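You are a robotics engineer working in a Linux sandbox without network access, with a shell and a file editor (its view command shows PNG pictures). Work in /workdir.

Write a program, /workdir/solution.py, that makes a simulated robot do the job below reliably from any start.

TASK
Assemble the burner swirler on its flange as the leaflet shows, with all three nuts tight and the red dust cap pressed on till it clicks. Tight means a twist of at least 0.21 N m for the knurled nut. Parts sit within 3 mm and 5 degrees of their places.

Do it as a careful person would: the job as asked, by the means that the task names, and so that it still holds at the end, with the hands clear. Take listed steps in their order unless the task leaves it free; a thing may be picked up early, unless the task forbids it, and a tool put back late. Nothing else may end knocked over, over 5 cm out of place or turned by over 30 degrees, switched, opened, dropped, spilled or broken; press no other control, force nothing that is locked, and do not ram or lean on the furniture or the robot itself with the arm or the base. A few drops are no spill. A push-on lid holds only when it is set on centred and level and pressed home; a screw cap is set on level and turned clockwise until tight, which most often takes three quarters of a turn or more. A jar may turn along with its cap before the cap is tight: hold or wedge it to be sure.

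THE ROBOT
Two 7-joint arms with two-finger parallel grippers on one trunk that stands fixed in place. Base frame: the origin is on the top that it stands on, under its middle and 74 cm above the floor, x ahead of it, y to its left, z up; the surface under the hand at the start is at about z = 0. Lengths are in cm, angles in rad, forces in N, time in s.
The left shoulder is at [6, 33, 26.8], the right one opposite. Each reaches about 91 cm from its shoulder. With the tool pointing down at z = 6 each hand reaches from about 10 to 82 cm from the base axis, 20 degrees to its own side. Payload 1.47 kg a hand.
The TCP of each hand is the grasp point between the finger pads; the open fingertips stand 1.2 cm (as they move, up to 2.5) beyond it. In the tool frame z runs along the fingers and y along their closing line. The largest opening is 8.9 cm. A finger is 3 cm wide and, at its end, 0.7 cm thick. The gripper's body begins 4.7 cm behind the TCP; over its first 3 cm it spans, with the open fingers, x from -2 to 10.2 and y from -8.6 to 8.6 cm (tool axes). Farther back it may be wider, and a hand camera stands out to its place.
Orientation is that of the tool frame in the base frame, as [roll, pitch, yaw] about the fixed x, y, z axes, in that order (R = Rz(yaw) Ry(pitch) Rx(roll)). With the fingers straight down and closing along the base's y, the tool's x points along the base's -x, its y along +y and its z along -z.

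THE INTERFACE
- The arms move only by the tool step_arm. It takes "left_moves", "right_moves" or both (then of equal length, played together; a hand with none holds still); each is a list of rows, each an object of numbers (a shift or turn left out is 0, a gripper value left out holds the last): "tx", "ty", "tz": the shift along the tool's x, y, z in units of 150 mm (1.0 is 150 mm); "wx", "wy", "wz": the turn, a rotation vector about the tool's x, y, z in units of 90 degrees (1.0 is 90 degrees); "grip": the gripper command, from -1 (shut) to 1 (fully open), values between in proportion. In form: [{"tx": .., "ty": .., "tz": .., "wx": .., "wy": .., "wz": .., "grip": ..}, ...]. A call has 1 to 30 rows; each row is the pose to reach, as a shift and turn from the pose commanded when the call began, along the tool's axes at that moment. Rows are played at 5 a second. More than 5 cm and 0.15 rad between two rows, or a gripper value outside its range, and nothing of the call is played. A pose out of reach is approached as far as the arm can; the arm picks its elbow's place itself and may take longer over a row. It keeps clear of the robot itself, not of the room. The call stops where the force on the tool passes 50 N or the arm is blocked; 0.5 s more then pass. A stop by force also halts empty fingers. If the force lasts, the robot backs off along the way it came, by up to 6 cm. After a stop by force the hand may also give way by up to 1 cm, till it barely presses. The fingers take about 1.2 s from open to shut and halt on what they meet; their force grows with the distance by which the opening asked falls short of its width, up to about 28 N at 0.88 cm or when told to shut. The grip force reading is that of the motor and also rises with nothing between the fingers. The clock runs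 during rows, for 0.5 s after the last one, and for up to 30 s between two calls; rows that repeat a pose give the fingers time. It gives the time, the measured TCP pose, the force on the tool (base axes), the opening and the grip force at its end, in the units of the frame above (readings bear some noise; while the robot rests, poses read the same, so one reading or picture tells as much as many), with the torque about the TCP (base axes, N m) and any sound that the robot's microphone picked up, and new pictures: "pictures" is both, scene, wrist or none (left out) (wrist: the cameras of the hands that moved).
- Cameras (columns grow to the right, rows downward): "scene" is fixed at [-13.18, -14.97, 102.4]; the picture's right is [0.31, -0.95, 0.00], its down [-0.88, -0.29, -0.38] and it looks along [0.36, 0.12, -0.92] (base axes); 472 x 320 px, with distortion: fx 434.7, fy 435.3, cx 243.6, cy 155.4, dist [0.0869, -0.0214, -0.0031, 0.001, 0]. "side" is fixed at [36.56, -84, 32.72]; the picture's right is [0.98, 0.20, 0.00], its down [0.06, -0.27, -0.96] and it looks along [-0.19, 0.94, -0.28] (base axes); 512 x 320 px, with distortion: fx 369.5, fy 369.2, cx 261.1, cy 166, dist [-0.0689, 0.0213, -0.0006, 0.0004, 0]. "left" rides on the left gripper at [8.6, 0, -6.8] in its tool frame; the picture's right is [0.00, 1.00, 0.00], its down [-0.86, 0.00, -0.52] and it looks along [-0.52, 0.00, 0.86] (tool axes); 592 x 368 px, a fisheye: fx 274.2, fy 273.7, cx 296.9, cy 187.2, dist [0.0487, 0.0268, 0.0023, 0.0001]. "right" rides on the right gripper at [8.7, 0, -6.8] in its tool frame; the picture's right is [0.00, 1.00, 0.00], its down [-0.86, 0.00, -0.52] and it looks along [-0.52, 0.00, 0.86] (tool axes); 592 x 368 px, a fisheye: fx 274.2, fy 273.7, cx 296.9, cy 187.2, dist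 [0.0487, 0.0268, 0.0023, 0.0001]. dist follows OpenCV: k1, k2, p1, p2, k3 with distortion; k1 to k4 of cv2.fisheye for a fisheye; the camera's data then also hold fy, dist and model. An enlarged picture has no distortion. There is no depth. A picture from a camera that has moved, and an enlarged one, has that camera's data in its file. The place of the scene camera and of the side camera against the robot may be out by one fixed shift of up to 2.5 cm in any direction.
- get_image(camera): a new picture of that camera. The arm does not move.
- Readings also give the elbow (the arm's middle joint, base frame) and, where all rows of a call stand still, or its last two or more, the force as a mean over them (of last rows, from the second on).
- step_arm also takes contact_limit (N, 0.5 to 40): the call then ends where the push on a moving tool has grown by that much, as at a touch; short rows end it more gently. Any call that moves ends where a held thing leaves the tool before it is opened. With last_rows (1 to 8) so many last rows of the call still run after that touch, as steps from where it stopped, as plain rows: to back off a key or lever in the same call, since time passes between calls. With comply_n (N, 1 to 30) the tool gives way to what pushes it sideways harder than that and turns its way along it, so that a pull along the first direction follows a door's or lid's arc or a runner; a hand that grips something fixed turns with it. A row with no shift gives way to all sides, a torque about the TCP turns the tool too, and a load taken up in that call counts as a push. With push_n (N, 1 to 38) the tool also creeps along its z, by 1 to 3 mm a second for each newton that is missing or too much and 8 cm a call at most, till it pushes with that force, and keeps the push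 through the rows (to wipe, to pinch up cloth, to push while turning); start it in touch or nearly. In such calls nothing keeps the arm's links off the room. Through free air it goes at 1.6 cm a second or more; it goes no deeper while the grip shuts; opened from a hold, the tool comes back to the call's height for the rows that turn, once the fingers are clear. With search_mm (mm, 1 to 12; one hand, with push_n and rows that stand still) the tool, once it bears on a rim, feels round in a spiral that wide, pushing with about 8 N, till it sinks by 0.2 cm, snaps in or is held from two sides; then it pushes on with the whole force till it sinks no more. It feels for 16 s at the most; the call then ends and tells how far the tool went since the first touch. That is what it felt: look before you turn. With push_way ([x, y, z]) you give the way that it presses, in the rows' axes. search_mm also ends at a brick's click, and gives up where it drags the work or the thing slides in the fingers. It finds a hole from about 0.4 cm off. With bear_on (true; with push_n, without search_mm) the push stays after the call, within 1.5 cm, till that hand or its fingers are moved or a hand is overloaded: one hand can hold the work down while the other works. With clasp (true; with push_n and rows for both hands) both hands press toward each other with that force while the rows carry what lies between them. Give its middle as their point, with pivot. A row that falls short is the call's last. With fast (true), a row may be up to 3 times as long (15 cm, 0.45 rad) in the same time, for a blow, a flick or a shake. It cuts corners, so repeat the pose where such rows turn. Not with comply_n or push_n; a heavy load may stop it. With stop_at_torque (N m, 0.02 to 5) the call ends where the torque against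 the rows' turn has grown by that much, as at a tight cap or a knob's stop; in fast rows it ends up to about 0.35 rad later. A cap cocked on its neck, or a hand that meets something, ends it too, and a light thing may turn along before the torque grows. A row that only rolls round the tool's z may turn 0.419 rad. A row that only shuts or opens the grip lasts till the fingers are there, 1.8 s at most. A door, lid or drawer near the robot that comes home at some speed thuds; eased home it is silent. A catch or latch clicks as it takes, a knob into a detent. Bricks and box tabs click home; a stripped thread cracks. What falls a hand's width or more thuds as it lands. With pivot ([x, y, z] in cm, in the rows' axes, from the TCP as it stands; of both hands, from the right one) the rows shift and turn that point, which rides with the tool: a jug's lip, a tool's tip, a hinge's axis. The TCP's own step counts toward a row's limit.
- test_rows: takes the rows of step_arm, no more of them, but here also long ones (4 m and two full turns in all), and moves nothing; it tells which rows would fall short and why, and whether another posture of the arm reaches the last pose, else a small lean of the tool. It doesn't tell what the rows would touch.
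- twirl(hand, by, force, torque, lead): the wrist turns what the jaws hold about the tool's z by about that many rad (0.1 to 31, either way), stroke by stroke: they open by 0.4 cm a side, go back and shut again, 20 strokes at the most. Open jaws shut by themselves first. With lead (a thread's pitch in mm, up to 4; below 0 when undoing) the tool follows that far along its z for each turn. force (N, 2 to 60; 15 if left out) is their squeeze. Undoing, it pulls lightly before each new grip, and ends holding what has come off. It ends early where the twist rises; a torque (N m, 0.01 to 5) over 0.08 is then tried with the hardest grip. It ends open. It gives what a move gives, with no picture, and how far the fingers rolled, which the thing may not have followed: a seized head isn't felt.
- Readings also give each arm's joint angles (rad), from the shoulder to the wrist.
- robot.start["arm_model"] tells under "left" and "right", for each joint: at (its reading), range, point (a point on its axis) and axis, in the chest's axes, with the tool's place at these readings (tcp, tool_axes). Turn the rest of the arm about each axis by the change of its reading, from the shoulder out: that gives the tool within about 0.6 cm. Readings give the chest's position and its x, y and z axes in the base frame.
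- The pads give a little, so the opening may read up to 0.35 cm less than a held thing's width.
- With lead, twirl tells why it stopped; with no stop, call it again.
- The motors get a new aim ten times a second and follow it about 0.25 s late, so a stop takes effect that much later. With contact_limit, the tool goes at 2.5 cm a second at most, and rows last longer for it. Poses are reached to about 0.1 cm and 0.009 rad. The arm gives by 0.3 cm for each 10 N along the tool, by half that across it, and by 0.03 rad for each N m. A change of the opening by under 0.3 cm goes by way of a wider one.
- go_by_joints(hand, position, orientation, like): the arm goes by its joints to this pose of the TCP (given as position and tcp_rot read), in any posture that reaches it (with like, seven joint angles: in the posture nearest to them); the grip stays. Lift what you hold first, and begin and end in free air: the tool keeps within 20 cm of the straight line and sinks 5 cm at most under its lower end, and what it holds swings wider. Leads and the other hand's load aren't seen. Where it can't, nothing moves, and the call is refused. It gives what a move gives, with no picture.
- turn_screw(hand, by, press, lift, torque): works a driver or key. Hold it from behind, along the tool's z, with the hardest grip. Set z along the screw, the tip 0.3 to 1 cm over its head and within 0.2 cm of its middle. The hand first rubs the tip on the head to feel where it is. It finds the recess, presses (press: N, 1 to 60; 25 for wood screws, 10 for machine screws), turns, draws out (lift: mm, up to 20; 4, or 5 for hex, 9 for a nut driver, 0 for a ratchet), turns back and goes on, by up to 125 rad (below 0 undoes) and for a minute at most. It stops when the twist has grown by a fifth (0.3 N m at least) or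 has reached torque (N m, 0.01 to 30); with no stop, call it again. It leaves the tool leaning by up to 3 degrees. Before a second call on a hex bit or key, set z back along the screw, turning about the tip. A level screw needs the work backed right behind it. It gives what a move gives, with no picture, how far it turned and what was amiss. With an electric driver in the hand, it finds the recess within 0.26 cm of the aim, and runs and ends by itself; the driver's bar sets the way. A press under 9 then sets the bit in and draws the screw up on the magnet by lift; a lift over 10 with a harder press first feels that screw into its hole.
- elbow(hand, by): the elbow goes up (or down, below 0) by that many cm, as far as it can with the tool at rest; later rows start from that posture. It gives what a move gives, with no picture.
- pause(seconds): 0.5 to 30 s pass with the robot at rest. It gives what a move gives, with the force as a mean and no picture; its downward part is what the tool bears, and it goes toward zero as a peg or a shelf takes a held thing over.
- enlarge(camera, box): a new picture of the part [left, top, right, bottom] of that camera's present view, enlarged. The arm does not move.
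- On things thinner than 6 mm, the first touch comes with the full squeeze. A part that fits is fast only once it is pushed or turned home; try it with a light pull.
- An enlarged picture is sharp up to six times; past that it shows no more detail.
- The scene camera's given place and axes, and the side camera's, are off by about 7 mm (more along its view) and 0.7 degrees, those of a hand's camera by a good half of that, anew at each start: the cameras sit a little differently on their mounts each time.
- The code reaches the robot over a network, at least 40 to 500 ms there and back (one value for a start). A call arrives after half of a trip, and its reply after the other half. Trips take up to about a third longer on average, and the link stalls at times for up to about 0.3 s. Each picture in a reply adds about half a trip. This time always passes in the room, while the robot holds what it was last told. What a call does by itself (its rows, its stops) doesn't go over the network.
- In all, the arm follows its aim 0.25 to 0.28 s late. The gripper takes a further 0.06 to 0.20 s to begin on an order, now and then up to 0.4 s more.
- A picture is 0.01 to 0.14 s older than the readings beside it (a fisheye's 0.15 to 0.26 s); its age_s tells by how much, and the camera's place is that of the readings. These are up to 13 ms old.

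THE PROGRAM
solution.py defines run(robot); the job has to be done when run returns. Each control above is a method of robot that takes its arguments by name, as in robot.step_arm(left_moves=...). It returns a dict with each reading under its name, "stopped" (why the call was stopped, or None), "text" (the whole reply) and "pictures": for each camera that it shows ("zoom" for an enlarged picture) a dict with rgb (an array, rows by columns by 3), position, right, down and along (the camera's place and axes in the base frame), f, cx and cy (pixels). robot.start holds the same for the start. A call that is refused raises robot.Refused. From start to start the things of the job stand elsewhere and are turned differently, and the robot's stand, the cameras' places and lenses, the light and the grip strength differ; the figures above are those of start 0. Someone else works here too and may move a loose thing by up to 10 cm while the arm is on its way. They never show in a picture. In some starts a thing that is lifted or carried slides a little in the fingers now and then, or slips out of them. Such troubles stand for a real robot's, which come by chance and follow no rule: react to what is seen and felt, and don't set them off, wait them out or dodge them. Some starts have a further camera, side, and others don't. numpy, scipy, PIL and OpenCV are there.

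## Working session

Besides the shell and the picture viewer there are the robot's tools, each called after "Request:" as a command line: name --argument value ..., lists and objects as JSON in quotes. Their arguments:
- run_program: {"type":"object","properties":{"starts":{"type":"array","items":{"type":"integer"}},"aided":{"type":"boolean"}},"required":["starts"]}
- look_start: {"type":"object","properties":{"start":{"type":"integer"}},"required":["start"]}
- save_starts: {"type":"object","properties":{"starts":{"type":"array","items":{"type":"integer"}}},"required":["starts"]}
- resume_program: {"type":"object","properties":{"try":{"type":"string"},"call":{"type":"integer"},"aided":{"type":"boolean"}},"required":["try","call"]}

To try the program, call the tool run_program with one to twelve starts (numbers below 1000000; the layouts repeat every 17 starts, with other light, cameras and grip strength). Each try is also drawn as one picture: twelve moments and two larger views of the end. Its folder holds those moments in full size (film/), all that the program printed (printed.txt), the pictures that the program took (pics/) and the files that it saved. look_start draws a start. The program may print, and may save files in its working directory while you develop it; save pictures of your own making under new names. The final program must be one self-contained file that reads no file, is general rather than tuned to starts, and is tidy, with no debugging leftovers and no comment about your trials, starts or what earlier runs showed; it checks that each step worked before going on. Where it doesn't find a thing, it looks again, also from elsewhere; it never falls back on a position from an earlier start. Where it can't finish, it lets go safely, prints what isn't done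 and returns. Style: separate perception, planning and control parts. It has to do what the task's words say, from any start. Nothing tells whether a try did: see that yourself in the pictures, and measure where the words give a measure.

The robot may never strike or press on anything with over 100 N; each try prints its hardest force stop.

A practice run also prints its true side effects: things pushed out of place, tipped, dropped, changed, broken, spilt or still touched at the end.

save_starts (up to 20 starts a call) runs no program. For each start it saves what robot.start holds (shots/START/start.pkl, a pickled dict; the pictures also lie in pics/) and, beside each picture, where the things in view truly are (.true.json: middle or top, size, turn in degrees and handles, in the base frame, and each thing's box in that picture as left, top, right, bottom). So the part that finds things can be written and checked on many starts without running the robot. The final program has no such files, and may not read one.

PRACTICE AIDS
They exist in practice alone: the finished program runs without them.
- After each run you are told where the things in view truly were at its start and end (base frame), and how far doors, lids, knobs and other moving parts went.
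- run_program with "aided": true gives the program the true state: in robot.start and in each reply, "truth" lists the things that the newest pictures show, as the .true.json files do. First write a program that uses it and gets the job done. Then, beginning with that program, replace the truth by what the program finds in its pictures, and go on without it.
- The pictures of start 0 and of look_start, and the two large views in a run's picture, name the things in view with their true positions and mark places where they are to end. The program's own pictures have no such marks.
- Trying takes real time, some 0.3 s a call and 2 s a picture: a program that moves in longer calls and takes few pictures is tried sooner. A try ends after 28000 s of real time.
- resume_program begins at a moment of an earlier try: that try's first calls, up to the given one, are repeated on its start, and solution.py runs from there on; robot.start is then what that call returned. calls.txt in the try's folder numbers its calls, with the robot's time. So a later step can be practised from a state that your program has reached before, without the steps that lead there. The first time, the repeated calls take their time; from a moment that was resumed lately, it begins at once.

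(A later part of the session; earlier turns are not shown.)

Request:
run_program --starts '[17,19,37,42,47,24,29,31,33,26]' --aided true

```text
start 17: the program ran to its end; ended at 1311 s after 731 calls; force stops 0; side effects: none; picture: runs/033_start17/film.png
truly, at the start (base frame, cm): burner flange middle [18.9, 6.2, 3.5], turned 82.0 degrees; swirl vane middle [22.5, 35.7, 3.2], turned 0.0 degrees; swirl vane middle [22.5, 32.1, 3.2], turned 0.0 degrees; swirl vane middle [22.5, 28.5, 3.2], turned 0.0 degrees; swirl vane middle [22.5, 24.9, 3.2], turned 0.0 degrees; swirl vane middle [22.5, 21.3, 3.2], turned 0.0 degrees; swirl vane middle [17.1, 33.9, 3.2], turned 0.0 degrees; swirl vane middle [17.1, 30.3, 3.2], turned 0.0 degrees; swirl vane middle [17.1, 26.7, 3.2], turned 0.0 degrees; swirl vane middle [17.1, 23.1, 3.2], turned 0.0 degrees; hub cone middle [30.0, 27.7, 1.6], turned -17.0 degrees; fuel nozzle middle [15.9, 49.0, 1.6], turned -150.0 degrees; outlet cover middle [23.0, -16.9, 2.0], turned -88.0 degrees; copper seal ring middle [1.7, 23.7, 0.5], turned -18.0 degrees; knurled nut middle [1.6, -18.8, 0.8], turned 71.0 degrees; knurled nut middle [15.0, -31.4, 0.8], turned 96.0 degrees
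truly, at the end (base frame, cm): burner flange middle [18.8, 6.3, 3.5], turned 83.0 degrees; swirl vane middle [21.7, 2.0, 3.0], turned -16.0 degrees; swirl vane middle [18.2, 1.1, 3.0], turned -55.0 degrees; swirl vane middle [15.1, 2.7, 3.0], turned 84.0 degrees; swirl vane middle [13.6, 5.9, 3.0], turned 44.0 degrees; swirl vane middle [14.6, 9.4, 3.0], turned 4.0 degrees; swirl vane middle [17.5, 11.3, 3.0], turned -35.0 degrees; swirl vane middle [21.1, 11.0, 3.0], turned 105.0 degrees; swirl vane middle [23.5, 8.4, 3.0], turned 63.0 degrees; swirl vane middle [23.9, 4.7, 3.0], turned 24.0 degrees; hub cone middle [18.8, 6.3, 2.6], turned -57.0 degrees; fuel nozzle middle [18.8, 6.3, 4.6], turned 115.0 degrees; outlet cover middle [19.4, 7.2, 6.9], turned -36.0 degrees; copper seal ring middle [1.7, 23.7, 0.5], turned -18.0 degrees; knurled nut middle [1.6, -18.8, 0.8], turned 71.0 degrees; knurled nut middle [15.0, -31.4, 0.8], turned 96.0 degrees
Trying again: the vane is gone from the fingers or its place.
Trying again: the vane does not show clearly in the fingers.
calls 731 real 1447

start 19: the program ran to its end; ended at 1215 s after 702 calls; force stops 0; side effects: none; picture: runs/033_start19/film.png
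truly, at the start (base frame, cm): burner flange middle [31.0, 19.7, 3.5], turned 177.0 degrees; swirl vane middle [25.8, 49.0, 3.2], turned 17.0 degrees; swirl vane middle [26.8, 45.5, 3.2], turned 17.0 degrees; swirl vane middle [27.9, 42.1, 3.2], turned 17.0 degrees; swirl vane middle [28.9, 38.6, 3.2], turned 17.0 degrees; swirl vane middle [30.0, 35.2, 3.2], turned 17.0 degrees; swirl vane middle [21.1, 45.7, 3.2], turned 17.0 degrees; swirl vane middle [22.2, 42.2, 3.2], turned 17.0 degrees; swirl vane middle [23.2, 38.8, 3.2], turned 17.0 degrees; swirl vane middle [24.3, 35.4, 3.2], turned 17.0 degrees; hub cone middle [4.7, 45.3, 1.6], turned 145.0 degrees; fuel nozzle middle [20.6, 77.4, 1.6], turned 156.0 degrees; outlet cover middle [22.5, -1.5, 2.0], turned -12.0 degrees; copper seal ring middle [31.0, 62.3, 0.5], turned -150.0 degrees; knurled nut middle [9.8, 24.9, 0.8], turned -155.0 degrees; knurled nut middle [41.3, 4.3, 0.8], turned 57.0 degrees
truly, at the end (base frame, cm): burner flange middle [31.0, 19.7, 3.5], turned 177.0 degrees; swirl vane middle [28.6, 24.3, 3.0], turned -23.0 degrees; swirl vane middle [26.1, 18.1, 3.0], turned -121.0 degrees; swirl vane middle [28.3, 15.3, 3.0], turned -81.0 degrees; swirl vane middle [31.6, 14.4, 3.0], turned -42.0 degrees; swirl vane middle [26.2, 21.7, 3.0], turned 18.0 degrees; swirl vane middle [36.3, 19.6, 3.0], turned 37.0 degrees; swirl vane middle [35.1, 22.9, 3.0], turned -102.0 degrees; swirl vane middle [32.1, 24.8, 3.0], turned -62.0 degrees; swirl vane middle [34.9, 16.2, 3.0], turned -3.0 degrees; hub cone middle [31.1, 19.7, 2.6], turned -21.0 degrees; fuel nozzle middle [31.1, 19.7, 4.6], turned 168.0 degrees; outlet cover middle [30.2, 20.3, 6.9], turned 57.0 degrees; copper seal ring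 middle [31.0, 62.3, 0.5], turned -150.0 degrees; knurled nut middle [9.8, 24.9, 0.8], turned -155.0 degrees; knurled nut middle [41.3, 4.3, 0.8], turned 57.0 degrees
Trying again: the vane does not sit in its place.
calls 702 real 1530

start 37: the program ran to its end; ended at 1439 s after 727 calls; force stops 0; side effects: none; picture: runs/033_start37/film.png
truly, at the start (base frame, cm): burner flange middle [30.4, 15.8, 3.5], turned -82.0 degrees; swirl vane middle [30.1, 46.2, 3.2], turned 32.0 degrees; swirl vane middle [32.0, 43.2, 3.2], turned 32.0 degrees; swirl vane middle [33.9, 40.1, 3.2], turned 32.0 degrees; swirl vane middle [35.8, 37.1, 3.2], turned 32.0 degrees; swirl vane middle [37.7, 34.0, 3.2], turned 32.0 degrees; swirl vane middle [26.4, 41.8, 3.2], turned 32.0 degrees; swirl vane middle [28.3, 38.8, 3.2], turned 32.0 degrees; swirl vane middle [30.3, 35.7, 3.2], turned 32.0 degrees; swirl vane middle [32.2, 32.7, 3.2], turned 32.0 degrees; hub cone middle [37.3, 59.5, 1.6], turned -9.0 degrees; fuel nozzle middle [16.7, 28.9, 1.6], turned -170.0 degrees; outlet cover middle [43.5, -9.9, 2.0], turned 178.0 degrees; copper seal ring middle [14.1, 47.5, 0.5], turned 52.0 degrees; knurled nut middle [31.4, 1.5, 0.8], turned -165.0 degrees; knurled nut middle [50.0, -31.8, 0.8], turned -119.0 degrees
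truly, at the end (base frame, cm): burner flange middle [30.5, 15.8, 3.5], turned -83.0 degrees; swirl vane middle [29.4, 10.8, 3.0], turned -63.0 degrees; swirl vane middle [26.4, 12.6, 3.0], turned -102.0 degrees; swirl vane middle [25.2, 16.0, 3.0], turned 40.0 degrees; swirl vane middle [26.6, 19.3, 3.0], turned -2.0 degrees; swirl vane middle [29.8, 21.0, 3.0], turned -42.0 degrees; swirl vane middle [33.2, 20.3, 3.0], turned 97.0 degrees; swirl vane middle [35.4, 17.4, 3.0], turned 58.0 degrees; swirl vane middle [35.3, 13.9, 3.0], turned 19.0 degrees; swirl vane middle [32.9, 11.3, 3.0], turned -23.0 degrees; hub cone middle [30.5, 15.9, 2.6], turned 36.0 degrees; fuel nozzle middle [30.5, 15.9, 4.6], turned -155.0 degrees; outlet cover middle [30.0, 14.8, 6.9], turned 158.0 degrees; copper seal ring middle [14.1, 47.5, 0.5], turned 52.0 degrees; knurled nut middle [31.4, 1.5, 0.8], turned -165.0 degrees; knurled nut middle [50.0, -31.8, 0.8], turned -119.0 degrees
Trying again: the vane does not sit in its place.
calls 727 real 1642

start 42: the program ran to its end; ended at 1159 s after 665 calls; force stops 0; side effects: none; picture: runs/033_start42/film.png
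truly, at the start (base frame, cm): burner flange middle [38.4, 13.5, 3.5], turned -45.0 degrees; swirl vane middle [58.0, 32.4, 3.2], turned -75.0 degrees; swirl vane middle [54.5, 31.5, 3.2], turned -75.0 degrees; swirl vane middle [51.1, 30.6, 3.2], turned -75.0 degrees; swirl vane middle [47.6, 29.7, 3.2], turned -75.0 degrees; swirl vane middle [44.1, 28.7, 3.2], turned -75.0 degrees; swirl vane middle [54.9, 37.2, 3.2], turned -75.0 degrees; swirl vane middle [51.4, 36.3, 3.2], turned -75.0 degrees; swirl vane middle [47.9, 35.3, 3.2], turned -75.0 degrees; swirl vane middle [44.5, 34.4, 3.2], turned -75.0 degrees; hub cone middle [53.7, 60.8, 1.6], turned -127.0 degrees; fuel nozzle middle [33.0, 26.9, 1.6], turned -11.0 degrees; outlet cover middle [23.1, -3.1, 2.0], turned -158.0 degrees; copper seal ring middle [38.6, 49.9, 0.5], turned 149.0 degrees; knurled nut middle [-1.2, 14.7, 0.8], turned -53.0 degrees; knurled nut middle [14.0, 24.7, 0.8], turned 139.0 degrees
truly, at the end (base frame, cm): burner flange middle [38.4, 13.5, 3.5], turned -45.0 degrees; swirl vane middle [34.7, 17.2, 3.0], turned -5.0 degrees; swirl vane middle [40.6, 8.9, 3.0], turned -25.0 degrees; swirl vane middle [33.2, 13.9, 3.0], turned -145.0 degrees; swirl vane middle [41.3, 17.8, 3.0], turned -84.0 degrees; swirl vane middle [43.2, 11.4, 3.0], turned -164.0 degrees; swirl vane middle [37.1, 8.5, 3.0], turned -64.0 degrees; swirl vane middle [34.2, 10.5, 3.0], turned -104.0 degrees; swirl vane middle [37.9, 18.7, 3.0], turned -45.0 degrees; swirl vane middle [43.4, 15.0, 3.0], turned -124.0 degrees; hub cone middle [38.4, 13.6, 2.6], turned -97.0 degrees; fuel nozzle middle [38.4, 13.6, 4.6], turned -71.0 degrees; outlet cover middle [38.7, 12.4, 6.9], turned -166.0 degrees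; copper seal ring middle [38.6, 49.9, 0.5], turned 149.0 degrees; knurled nut middle [-1.2, 14.7, 0.8], turned -53.0 degrees; knurled nut middle [14.0, 24.7, 0.8], turned 139.0 degrees
calls 665 real 1466

start 47: the program ran to its end; ended at 1804 s after 967 calls; force stops 0; side effects: none; picture: runs/033_start47/film.png
truly, at the start (base frame, cm): burner flange middle [35.2, 16.1, 3.5], turned -133.0 degrees; swirl vane middle [50.6, 40.4, 3.2], turned -50.0 degrees; swirl vane middle [47.8, 38.1, 3.2], turned -50.0 degrees; swirl vane middle [45.1, 35.8, 3.2], turned -50.0 degrees; swirl vane middle [42.3, 33.5, 3.2], turned -50.0 degrees; swirl vane middle [39.6, 31.1, 3.2], turned -50.0 degrees; swirl vane middle [45.7, 43.4, 3.2], turned -50.0 degrees; swirl vane middle [42.9, 41.1, 3.2], turned -50.0 degrees; swirl vane middle [40.2, 38.8, 3.2], turned -50.0 degrees; swirl vane middle [37.4, 36.4, 3.2], turned -50.0 degrees; hub cone middle [63.2, 23.8, 1.6], turned -4.0 degrees; fuel nozzle middle [50.5, 53.7, 1.6], turned 90.0 degrees; outlet cover middle [21.8, -1.2, 2.0], turned 44.0 degrees; copper seal ring middle [74.1, 27.5, 0.5], turned -81.0 degrees; knurled nut middle [9.8, -12.1, 0.8], turned 21.0 degrees; knurled nut middle [13.3, -15.9, 0.8], turned 116.0 degrees
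truly, at the end (base frame, cm): burner flange middle [35.2, 16.1, 3.5], turned -133.0 degrees; swirl vane middle [30.2, 17.2, 3.0], turned -152.0 degrees; swirl vane middle [39.7, 13.4, 3.0], turned -171.0 degrees; swirl vane middle [36.9, 11.1, 3.0], turned -32.0 degrees; swirl vane middle [30.6, 13.7, 3.0], turned -112.0 degrees; swirl vane middle [35.4, 21.3, 3.0], turned -52.0 degrees; swirl vane middle [40.3, 16.8, 3.0], turned -133.0 degrees; swirl vane middle [33.3, 11.3, 3.0], turned -72.0 degrees; swirl vane middle [38.7, 20.0, 3.0], turned -93.0 degrees; swirl vane middle [32.0, 20.2, 3.0], turned -12.0 degrees; hub cone middle [35.3, 16.1, 2.6], turned -62.0 degrees; fuel nozzle middle [35.3, 16.1, 4.6], turned -175.0 degrees; outlet cover middle [35.4, 17.2, 6.9], turned -13.0 degrees; copper seal ring middle [74.1, 27.5, 0.5], turned -81.0 degrees; knurled nut middle [9.8, -12.1, 0.8], turned 21.0 degrees; knurled nut middle [13.3, -15.9, 0.8], turned 116.0 degrees
Trying again: the vane does not sit in its place.
Trying again: the vane is gone from the fingers or its place.
Trying again: the nozzle is gone from the fingers or its place.
Trying again: the nozzle is gone from the fingers or its place.
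Trying again: the nozzle is gone from the fingers or its place.
calls 966 real 1988

start 24: the program ran to its end; ended at 1191 s after 677 calls; force stops 0; side effects: none; picture: runs/033_start24/film.png
truly, at the start (base frame, cm): burner flange middle [24.9, 17.1, 3.5], turned -94.0 degrees; swirl vane middle [22.5, 45.7, 3.2], turned 0.0 degrees; swirl vane middle [22.5, 42.1, 3.2], turned 0.0 degrees; swirl vane middle [22.5, 38.5, 3.2], turned 0.0 degrees; swirl vane middle [22.5, 34.9, 3.2], turned 0.0 degrees; swirl vane middle [22.5, 31.3, 3.2], turned 0.0 degrees; swirl vane middle [17.1, 43.9, 3.2], turned 0.0 degrees; swirl vane middle [17.1, 40.3, 3.2], turned 0.0 degrees; swirl vane middle [17.1, 36.7, 3.2], turned 0.0 degrees; swirl vane middle [17.1, 33.1, 3.2], turned 0.0 degrees; hub cone middle [27.0, 55.0, 1.6], turned 29.0 degrees; fuel nozzle middle [29.2, 63.6, 1.6], turned 154.0 degrees; outlet cover middle [22.4, -9.5, 2.0], turned 171.0 degrees; copper seal ring middle [19.4, 53.2, 0.5], turned 22.0 degrees; knurled nut middle [14.9, -26.9, 0.8], turned 1.0 degrees; knurled nut middle [9.4, -19.7, 0.8], turned -82.0 degrees
truly, at the end (base frame, cm): burner flange middle [24.9, 17.1, 3.5], turned -94.0 degrees; swirl vane middle [20.2, 14.7, 3.0], turned -113.0 degrees; swirl vane middle [22.9, 12.3, 3.0], turned -73.0 degrees; swirl vane middle [26.3, 12.1, 3.0], turned -33.0 degrees; swirl vane middle [30.0, 17.7, 3.0], turned 47.0 degrees; swirl vane middle [29.2, 14.2, 3.0], turned 6.0 degrees; swirl vane middle [28.4, 20.8, 3.0], turned -93.0 degrees; swirl vane middle [25.1, 22.2, 3.0], turned -54.0 degrees; swirl vane middle [19.8, 18.2, 3.0], turned 27.0 degrees; swirl vane middle [21.8, 21.2, 3.0],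 turned -13.0 degrees; hub cone middle [24.9, 17.0, 2.6], turned -71.0 degrees; fuel nozzle middle [24.9, 17.0, 4.6], turned 98.0 degrees; outlet cover middle [24.2, 16.2, 6.9], turned 146.0 degrees; copper seal ring middle [19.4, 53.2, 0.5], turned 22.0 degrees; knurled nut middle [14.9, -26.9, 0.8], turned 1.0 degrees; knurled nut middle [9.4, -19.7, 0.8], turned -82.0 degrees
calls 677 real 1440

start 29: the program ran to its end; ended at 1136 s after 676 calls; force stops 0; side effects: none; picture: runs/033_start29/film.png
truly, at the start (base frame, cm): burner flange middle [24.3, 10.1, 3.5], turned 20.0 degrees; swirl vane middle [21.8, 44.5, 3.2], turned 12.0 degrees; swirl vane middle [22.6, 41.0, 3.2], turned 12.0 degrees; swirl vane middle [23.4, 37.5, 3.2], turned 12.0 degrees; swirl vane middle [24.1, 34.0, 3.2], turned 12.0 degrees; swirl vane middle [24.9, 30.5, 3.2], turned 12.0 degrees; swirl vane middle [16.9, 41.6, 3.2], turned 12.0 degrees; swirl vane middle [17.7, 38.1, 3.2], turned 12.0 degrees; swirl vane middle [18.5, 34.6, 3.2], turned 12.0 degrees; swirl vane middle [19.2, 31.1, 3.2], turned 12.0 degrees; hub cone middle [26.4, 61.6, 1.6], turned -175.0 degrees; fuel nozzle middle [34.0, 26.1, 1.6], turned 117.0 degrees; outlet cover middle [38.9, -31.5, 2.0], turned -148.0 degrees; copper seal ring middle [34.7, 55.0, 0.5], turned 33.0 degrees; knurled nut middle [20.5, -34.4, 0.8], turned -147.0 degrees; knurled nut middle [28.3, -11.5, 0.8], turned 28.0 degrees
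truly, at the end (base frame, cm): burner flange middle [24.3, 10.1, 3.5], turned 20.0 degrees; swirl vane middle [25.4, 5.0, 3.0], turned -38.0 degrees; swirl vane middle [28.4, 6.8, 3.0], turned 3.0 degrees; swirl vane middle [29.5, 10.2, 3.0], turned 43.0 degrees; swirl vane middle [21.8, 5.5, 3.0], turned -78.0 degrees; swirl vane middle [19.5, 8.1, 3.0], turned 61.0 degrees; swirl vane middle [28.3, 13.5, 3.0], turned -97.0 degrees; swirl vane middle [21.6, 14.5, 3.0], turned -20.0 degrees; swirl vane middle [19.4, 11.7, 3.0], turned 21.0 degrees; swirl vane middle [25.1, 15.2, 3.0], turned -59.0 degrees; hub cone middle [24.4, 10.1, 2.6], turned 123.0 degrees; fuel nozzle middle [24.4, 10.1, 4.6], turned 100.0 degrees; outlet cover middle [25.5, 10.0, 6.9], turned -100.0 degrees; copper seal ring middle [34.7, 55.0, 0.5], turned 33.0 degrees; knurled nut middle [20.5, -34.4, 0.8], turned -147.0 degrees; knurled nut middle [28.3, -11.5, 0.8], turned 28.0 degrees
Trying again: the vane does not sit in its place.
calls 675 real 1476

start 31: the program ran to its end; ended at 1209 s after 649 calls; force stops 0; side effects: none; picture: runs/033_start31/film.png
truly, at the start (base frame, cm): burner flange middle [25.9, 21.5, 3.5], turned -85.0 degrees; swirl vane middle [25.3, 50.2, 3.2], turned 4.0 degrees; swirl vane middle [25.5, 46.6, 3.2], turned 4.0 degrees; swirl vane middle [25.8, 43.0, 3.2], turned 4.0 degrees; swirl vane middle [26.0, 39.4, 3.2], turned 4.0 degrees; swirl vane middle [26.2, 35.8, 3.2], turned 4.0 degrees; swirl vane middle [20.0, 48.1, 3.2], turned 4.0 degrees; swirl vane middle [20.2, 44.5, 3.2], turned 4.0 degrees; swirl vane middle [20.5, 40.9, 3.2], turned 4.0 degrees; swirl vane middle [20.7, 37.3, 3.2], turned 4.0 degrees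; hub cone middle [36.9, 56.6, 1.6], turned 51.0 degrees; fuel nozzle middle [35.9, 36.9, 1.6], turned 145.0 degrees; outlet cover middle [16.5, -0.4, 2.0], turned 163.0 degrees; copper seal ring middle [6.5, 46.3, 0.5], turned 63.0 degrees; knurled nut middle [39.2, -6.9, 0.8], turned -52.0 degrees; knurled nut middle [48.3, -12.1, 0.8], turned 68.0 degrees
truly, at the end (base frame, cm): burner flange middle [25.9, 21.5, 3.5], turned -85.0 degrees; swirl vane middle [25.5, 26.6, 3.0], turned -45.0 degrees; swirl vane middle [22.2, 25.1, 3.0], turned -5.0 degrees; swirl vane middle [20.7, 21.9, 3.0], turned 35.0 degrees; swirl vane middle [21.7, 18.4, 3.0], turned -104.0 degrees; swirl vane middle [24.6, 16.4, 3.0], turned -63.0 degrees; swirl vane middle [28.2, 16.8, 3.0], turned -23.0 degrees; swirl vane middle [30.7, 19.3, 3.0], turned 14.0 degrees; swirl vane middle [31.0, 22.8, 3.0], turned 55.0 degrees; swirl vane middle [28.9, 25.7, 3.0], turned -84.0 degrees; hub cone middle [26.0, 21.5, 2.6], turned 41.0 degrees; fuel nozzle middle [26.0, 21.5, 4.6], turned 113.0 degrees; outlet cover middle [25.5, 20.5, 6.9], turned 155.0 degrees; copper seal ring middle [6.5, 46.3, 0.5], turned 63.0 degrees; knurled nut middle [39.2, -6.9, 0.8], turned -52.0 degrees; knurled nut middle [48.3, -12.1, 0.8], turned 68.0 degrees
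calls 649 real 1442

start 33: the program ran to its end; ended at 3025 s after 1271 calls; force stops 0; side effects: none; picture: runs/033_start33/film.png
truly, at the start (base frame, cm): burner flange middle [25.3, 10.5, 3.5], turned -129.0 degrees; swirl vane middle [48.2, 30.5, 3.2], turned -45.0 degrees; swirl vane middle [45.7, 28.0, 3.2], turned -45.0 degrees; swirl vane middle [43.1, 25.5, 3.2], turned -45.0 degrees; swirl vane middle [40.6, 22.9, 3.2], turned -45.0 degrees; swirl vane middle [38.0, 20.4, 3.2], turned -45.0 degrees; swirl vane middle [43.1, 33.1, 3.2], turned -45.0 degrees; swirl vane middle [40.6, 30.5, 3.2], turned -45.0 degrees; swirl vane middle [38.0, 28.0, 3.2], turned -45.0 degrees; swirl vane middle [35.5, 25.5, 3.2], turned -45.0 degrees; hub cone middle [44.6, 13.4, 1.6], turned -75.0 degrees; fuel nozzle middle [23.0, 29.6, 1.6], turned -157.0 degrees; outlet cover middle [14.4, -15.3, 2.0], turned -23.0 degrees; copper seal ring middle [51.4, 51.8, 0.5], turned -130.0 degrees; knurled nut middle [-8.3, 3.1, 0.8], turned -93.0 degrees; knurled nut middle [-5.3, -14.9, 0.8], turned 5.0 degrees
truly, at the end (base frame, cm): burner flange middle [25.3, 10.5, 3.5], turned -129.0 degrees; swirl vane middle [30.4, 11.5, 3.0], turned 53.0 degrees; swirl vane middle [29.9, 8.0, 3.0], turned 11.0 degrees; swirl vane middle [27.3, 5.7, 3.0], turned -29.0 degrees; swirl vane middle [21.0, 7.7, 3.0], turned -108.0 degrees; swirl vane middle [25.1, 15.7, 3.0], turned -49.0 degrees; swirl vane middle [23.7, 5.6, 3.0], turned -69.0 degrees; swirl vane middle [28.5, 14.6, 3.0], turned -89.0 degrees; swirl vane middle [21.9, 14.3, 3.0], turned 171.0 degrees; swirl vane middle [20.2, 11.2, 3.0], turned -149.0 degrees; hub cone middle [25.3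, 10.4, 2.6], turned -107.0 degrees; fuel nozzle middle [25.3, 10.4, 4.6], turned 158.0 degrees; outlet cover middle [25.5, 11.6, 6.9], turned -9.0 degrees; copper seal ring middle [51.4, 51.8, 0.5], turned -130.0 degrees; knurled nut middle [-8.3, 3.1, 0.8], turned -93.0 degrees; knurled nut middle [-5.3, -14.9, 0.8], turned 5.0 degrees
Trying again: the vane does not sit in its place.
Trying again: the vane does not sit in its place.
Trying again: the vane does not sit in its place.
Trying again: the vane is gone from the fingers or its place.
Trying again: the vane was not found.
Trying again: the vane is gone from the fingers or its place.
calls 1268 real 2893

start 26: the program ran to its end; ended at 1277 s after 618 calls; force stops 0; side effects: none; picture: runs/033_start26/film.png
truly, at the start (base frame, cm): burner flange middle [30.4, 20.7, 3.5], turned -88.0 degrees; swirl vane middle [38.1, 50.1, 3.2], turned -6.0 degrees; swirl vane middle [37.7, 46.5, 3.2], turned -6.0 degrees; swirl vane middle [37.3, 42.9, 3.2], turned -6.0 degrees; swirl vane middle [36.9, 39.4, 3.2], turned -6.0 degrees; swirl vane middle [36.5, 35.8, 3.2], turned -6.0 degrees; swirl vane middle [32.6, 48.9, 3.2], turned -6.0 degrees; swirl vane middle [32.2, 45.3, 3.2], turned -6.0 degrees; swirl vane middle [31.8, 41.8, 3.2], turned -6.0 degrees; swirl vane middle [31.4, 38.2, 3.2], turned -6.0 degrees; hub cone middle [13.6, 65.7, 1.6], turned -25.0 degrees; fuel nozzle middle [35.6, 59.0, 1.6], turned -65.0 degrees; outlet cover middle [20.5, -1.7, 2.0], turned -160.0 degrees; copper seal ring middle [22.4, 70.1, 0.5], turned -86.0 degrees; knurled nut middle [21.8, -30.2, 0.8], turned 21.0 degrees; knurled nut middle [41.7, 2.3, 0.8], turned 53.0 degrees
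truly, at the end (base frame, cm): burner flange middle [30.4, 20.7, 3.5], turned -88.0 degrees; swirl vane middle [35.0, 18.3, 3.0], turned 14.0 degrees; swirl vane middle [28.9, 15.7, 3.0], turned -67.0 degrees; swirl vane middle [30.1, 25.9, 3.0], turned -46.0 degrees; swirl vane middle [26.8, 24.4, 3.0], turned 172.0 degrees; swirl vane middle [26.0, 17.9, 3.0], turned -107.0 degrees; swirl vane middle [25.2, 21.3, 3.0], turned -146.0 degrees; swirl vane middle [32.4, 15.9, 3.0], turned 154.0 degrees; swirl vane middle [35.4, 21.8, 3.0], turned -128.0 degrees; swirl vane middle [33.5, 24.9, 3.0], turned -88.0 degrees; hub cone middle [30.4, 20.7, 2.6], turned -150.0 degrees; fuel nozzle middle [30.4, 20.7, 4.6], turned -123.0 degrees; outlet cover middle [31.5, 20.7, 6.9], turned -88.0 degrees; copper seal ring middle [22.4, 70.1, 0.5], turned -86.0 degrees; knurled nut middle [21.8, -30.2, 0.8], turned 21.0 degrees; knurled nut middle [41.7, 2.3, 0.8], turned 53.0 degrees
calls 618 real 1397
```

```bash
cd /workdir; ls runs | tail -15; cat dev/tilts.py; cat dev/f_tip.py; wc -l src/*.py
```

```text
032_start67
032_start68
032_start69
032_start70
032_start71
033_start17
033_start19
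033_start24
033_start26
033_start29
033_start31
033_start33
033_start37
033_start42
033_start47
exec(open('/workdir/dev/lib.py').read())
for f in sorted(glob.glob('/workdir/runs/%s_*/trace.pkl'%sys.argv[1])):
    d=pickle.load(open(f,'rb')); s=f.split('/')[3]; H={}
    for i,e in enumerate(d['log']):
        F=[t for t in e['truth'] or [] if 'flange' in t['name']]
        for t in e['truth'] or []:
            if F and 'swirl' in t['name'] and t['centre'][2]<3.6:
                v=(np.array(t['centre'])-F[0]['centre'])[:2]
                if np.hypot(*v)<6.4:
                    k=int(round((np.degrees(np.arctan2(v[1],v[0]))-F[0]['yaw'])%360/20))%18
                    h=H.setdefault(k,[]); tl=t.get('tilt',0)
                    if not h or h[-1][1]!=tl: h.append([i,tl,i,e['by'][:2],e['load'] and e['load'][0],t['centre']])
                    else: h[-1][2]=i
    for k,h in H.items():
        if max(x[1] for x in h)>=2: print(s,'slot',k*20,'n',len(d['log']),[(x[0],x[2],x[1],x[3][0],x[4],x[5]) for x in h])
_cv=check_vanes; _done=[]
def check_vanes(rig):
    if not _done:
        _done.append(1); flange=rig.room.of_kind(FLANGE)[0]; rng=np.random.default_rng(int(abs(flange.T[0,3])*1000))
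        for k,sign in ((rng.choice([1,4,7]),-1),(rng.choice([0,3,6]),1),(rng.choice([2,5,8]),rng.choice([-1,1]))):
            v=plan_pinch(rig.hands,Spot(flange,SLOTS[k]))
            if v and come_down(v,2.0):
                y=(flange.T@SLOTS[k])[:3,1]*sign; h=v.hand; h.grip(1.3)
                h.lift(0.9,0.2,y); h.settle(); h.lift(6.5)
    _cv(rig)
_ns=Room.next_step
Room.next_step=lambda s:None if _ns(s) is NUT else _ns(s)
   145 src/00_head.py
   423 src/10_models.py
   240 src/20_perception.py
   190 src/25_survey.py
   152 src/27_loose.py
   223 src/30_planning.py
   129 src/35_grasps.py
   150 src/37_regrasps.py
   236 src/40_control.py
   167 src/50_survey_moves.py
   273 src/60_skills.py
   126 src/70_job.py
  2454 total
```

```bash
cd /workdir; python3 dev/tilts.py 033 2>&1 | cut -c1-260 | head -100
```

```text
033_start17 slot 60 n 162 [(36, 115, 0, 'check_seated', None, [14.8, 9.3, 3.0]), (116, 127, 8, 'sight', None, [14.6, 9.1, 3.0]), (128, 161, 0, 'views_round', None, [14.6, 9.4, 3.0])]
033_start17 slot 100 n 162 [(42, 113, 0, 'check_seated', None, [13.7, 5.9, 3.0]), (114, 115, 9, 'sight', None, [13.4, 6.1, 3.0]), (116, 161, 0, 'sight', None, [13.6, 5.9, 3.0])]
033_start17 slot 260 n 162 [(80, 117, 0, 'check_seated', None, [23.9, 4.7, 3.0]), (118, 161, 9, 'views_round', None, [23.9, 4.7, 3.0])]
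033_start17 slot 20 n 162 [(100, 100, 6, 'sight', 'vane', [17.5, 11.3, 3.5]), (111, 161, 0, 'check_seated', None, [17.5, 11.4, 3.0])]
033_start19 slot 300 n 169 [(36, 83, 0, 'check_seated', None, [28.6, 24.3, 3.0]), (84, 107, 9, 'check_seated', None, [28.5, 24.1, 3.0]), (118, 168, 0, 'check_seated', None, [28.6, 24.3, 3.0])]
033_start19 slot 100 n 169 [(60, 86, 0, 'check_seated', None, [31.8, 14.6, 3.0]), (87, 168, 9, 'sight', None, [31.6, 14.4, 3.0])]
033_start19 slot 180 n 169 [(72, 88, 0, 'check_seated', None, [36.2, 19.6, 3.0]), (89, 128, 9, 'sight', None, [36.1, 19.8, 3.0]), (129, 168, 0, 'views_round', None, [36.3, 19.6, 3.0])]
033_start19 slot 260 n 169 [(84, 90, 0, 'check_seated', None, [32.1, 24.8, 3.0]), (91, 138, 9, 'views_round', None, [31.9, 24.7, 3.0]), (139, 168, 0, 'views_round', None, [32.1, 24.8, 3.0])]
033_start24 slot 340 n 159 [(42, 94, 0, 'check_seated', None, [22.9, 12.3, 3.0]), (95, 108, 9, 'sight', None, [22.6, 12.2, 3.0]), (109, 158, 0, 'views_round', None, [22.9, 12.3, 3.0])]
033_start24 slot 140 n 159 [(66, 98, 0, 'check_seated', None, [28.4, 20.8, 3.0]), (99, 118, 9, 'views_round', None, [28.7, 20.8, 3.0]), (119, 158, 0, 'views_round', None, [28.4, 20.8, 3.0])]
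033_start24 slot 180 n 159 [(72, 96, 0, 'check_seated', None, [25.1, 22.2, 3.0]), (97, 128, 9, 'sight', None, [24.9, 22.1, 3.0]), (129, 158, 0, 'views_round', None, [25.1, 22.2, 3.0])]
033_start26 slot 300 n 151 [(54, 88, 0, 'check_seated', None, [26.1, 17.8, 3.0]), (89, 100, 9, 'sight', None, [26.3, 17.8, 3.0]), (101, 150, 0, 'views_round', None, [26.0, 17.9, 3.0])]
033_start26 slot 100 n 151 [(78, 86, 0, 'check_seated', None, [35.4, 21.8, 3.0]), (87, 88, 8, 'sight', None, [35.6, 21.7, 3.0]), (89, 130, 9, 'sight', None, [35.6, 21.7, 3.0]), (131, 150, 0, 'views_round', None, [35.4, 21.8, 3.0])]
033_start26 slot 140 n 151 [(84, 90, 0, 'check_seated', None, [33.5, 24.9, 3.0]), (91, 110, 9, 'views_round', None, [33.2, 24.8, 3.0]), (111, 150, 0, 'views_round', None, [33.5, 24.9, 3.0])]
033_start29 slot 180 n 159 [(36, 88, 0, 'check_seated', None, [19.5, 8.1, 3.0]), (89, 90, 7, 'sight', None, [19.7, 8.0, 3.0]), (91, 100, 8, 'views_round', None, [19.7, 8.0, 3.0]), (101, 158, 0, 'views_round', None, [19.5, 8.1, 3.0])]
033_start29 slot 100 n 159 [(78, 86, 0, 'check_seated', None, [21.7, 14.5, 3.0]), (87, 117, 9, 'sight', None, [21.7, 14.7, 3.0]), (128, 158, 0, 'check_seated', None, [21.6, 14.5, 3.0])]
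033_start29 slot 140 n 159 [(84, 90, 0, 'check_seated', None, [19.4, 11.7, 3.0]), (91, 127, 9, 'views_round', None, [19.3, 12.0, 3.0]), (128, 158, 0, 'check_seated', None, [19.4, 11.7, 3.0])]
033_start31 slot 220 n 151 [(42, 86, 0, 'check_seated', None, [22.2, 25.1, 3.0]), (87, 100, 9, 'sight', None, [22.2, 25.4, 3.0]), (101, 150, 0, 'views_round', None, [22.2, 25.1, 3.0])]
033_start31 slot 260 n 151 [(48, 90, 0, 'check_seated', None, [20.7, 21.9, 3.0]), (91, 110, 9, 'views_round', None, [20.9, 21.6, 3.0]), (111, 150, 0, 'views_round', None, [20.7, 21.9, 3.0])]
033_start31 slot 60 n 151 [(72, 88, 0, 'check_seated', None, [30.7, 19.3, 3.0]), (89, 120, 9, 'sight', None, [30.6, 19.6, 3.0]), (121, 150, 0, 'views_round', None, [30.7, 19.3, 3.0])]
033_start31 slot 100 n 151 [(78, 88, 0, 'check_seated', None, [31.0, 22.8, 3.0]), (89, 90, 5, 'sight', None, [30.8, 22.9, 3.0]), (91, 150, 0, 'views_round', None, [31.0, 22.8, 3.0])]
033_start33 slot 180 n 318 [(36, 124, 0, 'check_seated', None, [28.5, 14.6, 3.0]), (125, 136, 9, 'sight', None, [28.3, 14.6, 3.0]), (137, 317, 0, 'views_round', None, [28.5, 14.6, 3.0])]
033_start33 slot 220 n 318 [(42, 49, 15, 'check_seated', None, [25.2, 15.7, 3.3]), (60, 317, 0, 'check_seated', None, [25.1, 15.7, 3.0])]
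033_start33 slot 60 n 318 [(90, 97, 14, 'check_seated', None, [27.2, 5.7, 3.3]), (108, 317, 0, 'check_seated', None, [27.3, 5.7, 3.0])]
033_start33 slot 100 n 318 [(114, 122, 0, 'check_seated', None, [29.9, 8.0, 3.0]), (123, 150, 9, 'sight', None, [30.0, 7.8, 3.0]), (151, 170, 0, 'views_round', None, [29.9, 8.0, 3.0]), (171, 297, 9, 'take', None, [29.9, 7.8, 3.0]), (298, 317, 0, 'views_round',
033_start33 slot 140 n 318 [(120, 126, 0, 'check_seated', None, [30.4, 11.5, 3.0]), (127, 170, 9, 'views_round', None, [30.6, 11.4, 3.0]), (171, 171, 10, 'take', None, [30.7, 11.4, 3.1]), (287, 317, 0, 'check_seated', None, [30.4, 11.5, 3.0])]
033_start37 slot 180 n 173 [(36, 88, 0, 'check_seated', None, [29.6, 21.0, 3.0]), (89, 107, 9, 'sight', None, [29.5, 20.8, 3.0]), (118, 172, 0, 'check_seated', None, [29.8, 21.0, 3.0])]
033_start37 slot 340 n 173 [(60, 86, 0, 'check_seated', None, [29.4, 10.8, 3.0]), (87, 128, 9, 'sight', None, [29.2, 10.6, 3.0]), (129, 172, 0, 'views_round', None, [29.4, 10.8, 3.0])]
033_start37 slot 140 n 173 [(84, 90, 0, 'check_seated', None, [33.2, 20.2, 3.0]), (91, 152, 9, 'views_round', None, [32.9, 20.2, 3.0]), (153, 172, 0, 'views_round', None, [33.2, 20.3, 3.0])]
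033_start42 slot 180 n 161 [(36, 88, 0, 'check_seated', None, [34.7, 17.2, 3.0]), (89, 100, 9, 'sight', None, [34.6, 16.9, 3.0]), (101, 160, 0, 'views_round', None, [34.7, 17.2, 3.0])]
033_start42 slot 220 n 161 [(42, 88, 0, 'check_seated', None, [33.2, 13.9, 3.0]), (89, 110, 7, 'sight', None, [33.3, 13.7, 3.0]), (111, 160, 0, 'views_round', None, [33.2, 13.9, 3.0])]
033_start42 slot 340 n 161 [(60, 86, 0, 'check_seated', None, [40.6, 8.9, 3.0]), (87, 120, 9, 'sight', None, [40.5, 8.6, 3.0]), (121, 160, 0, 'views_round', None, [40.6, 8.9, 3.0])]
033_start42 slot 140 n 161 [(84, 90, 0, 'check_seated', None, [37.9, 18.7, 3.0]), (91, 130, 9, 'views_round', None, [38.1, 18.9, 3.0]), (131, 160, 0, 'views_round', None, [37.9, 18.7, 3.0])]
033_start47 slot 180 n 238 [(36, 88, 0, 'check_seated', None, [38.7, 20.0, 3.0]), (89, 100, 9, 'sight', None, [38.4, 20.0, 3.0]), (101, 237, 0, 'views_round', None, [38.7, 20.0, 3.0])]
033_start47 slot 220 n 238 [(42, 86, 0, 'check_seated', None, [35.4, 21.3, 3.0]), (87, 88, 9, 'sight', None, [35.6, 21.4, 3.0]), (89, 237, 0, 'sight', None, [35.4, 21.3, 3.0])]
033_start47 slot 140 n 238 [(84, 90, 0, 'check_seated', None, [40.4, 16.8, 3.0]), (91, 120, 9, 'views_round', None, [40.6, 16.7, 3.0]), (121, 237, 0, 'views_round', None, [40.4, 16.9, 3.0])]
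```

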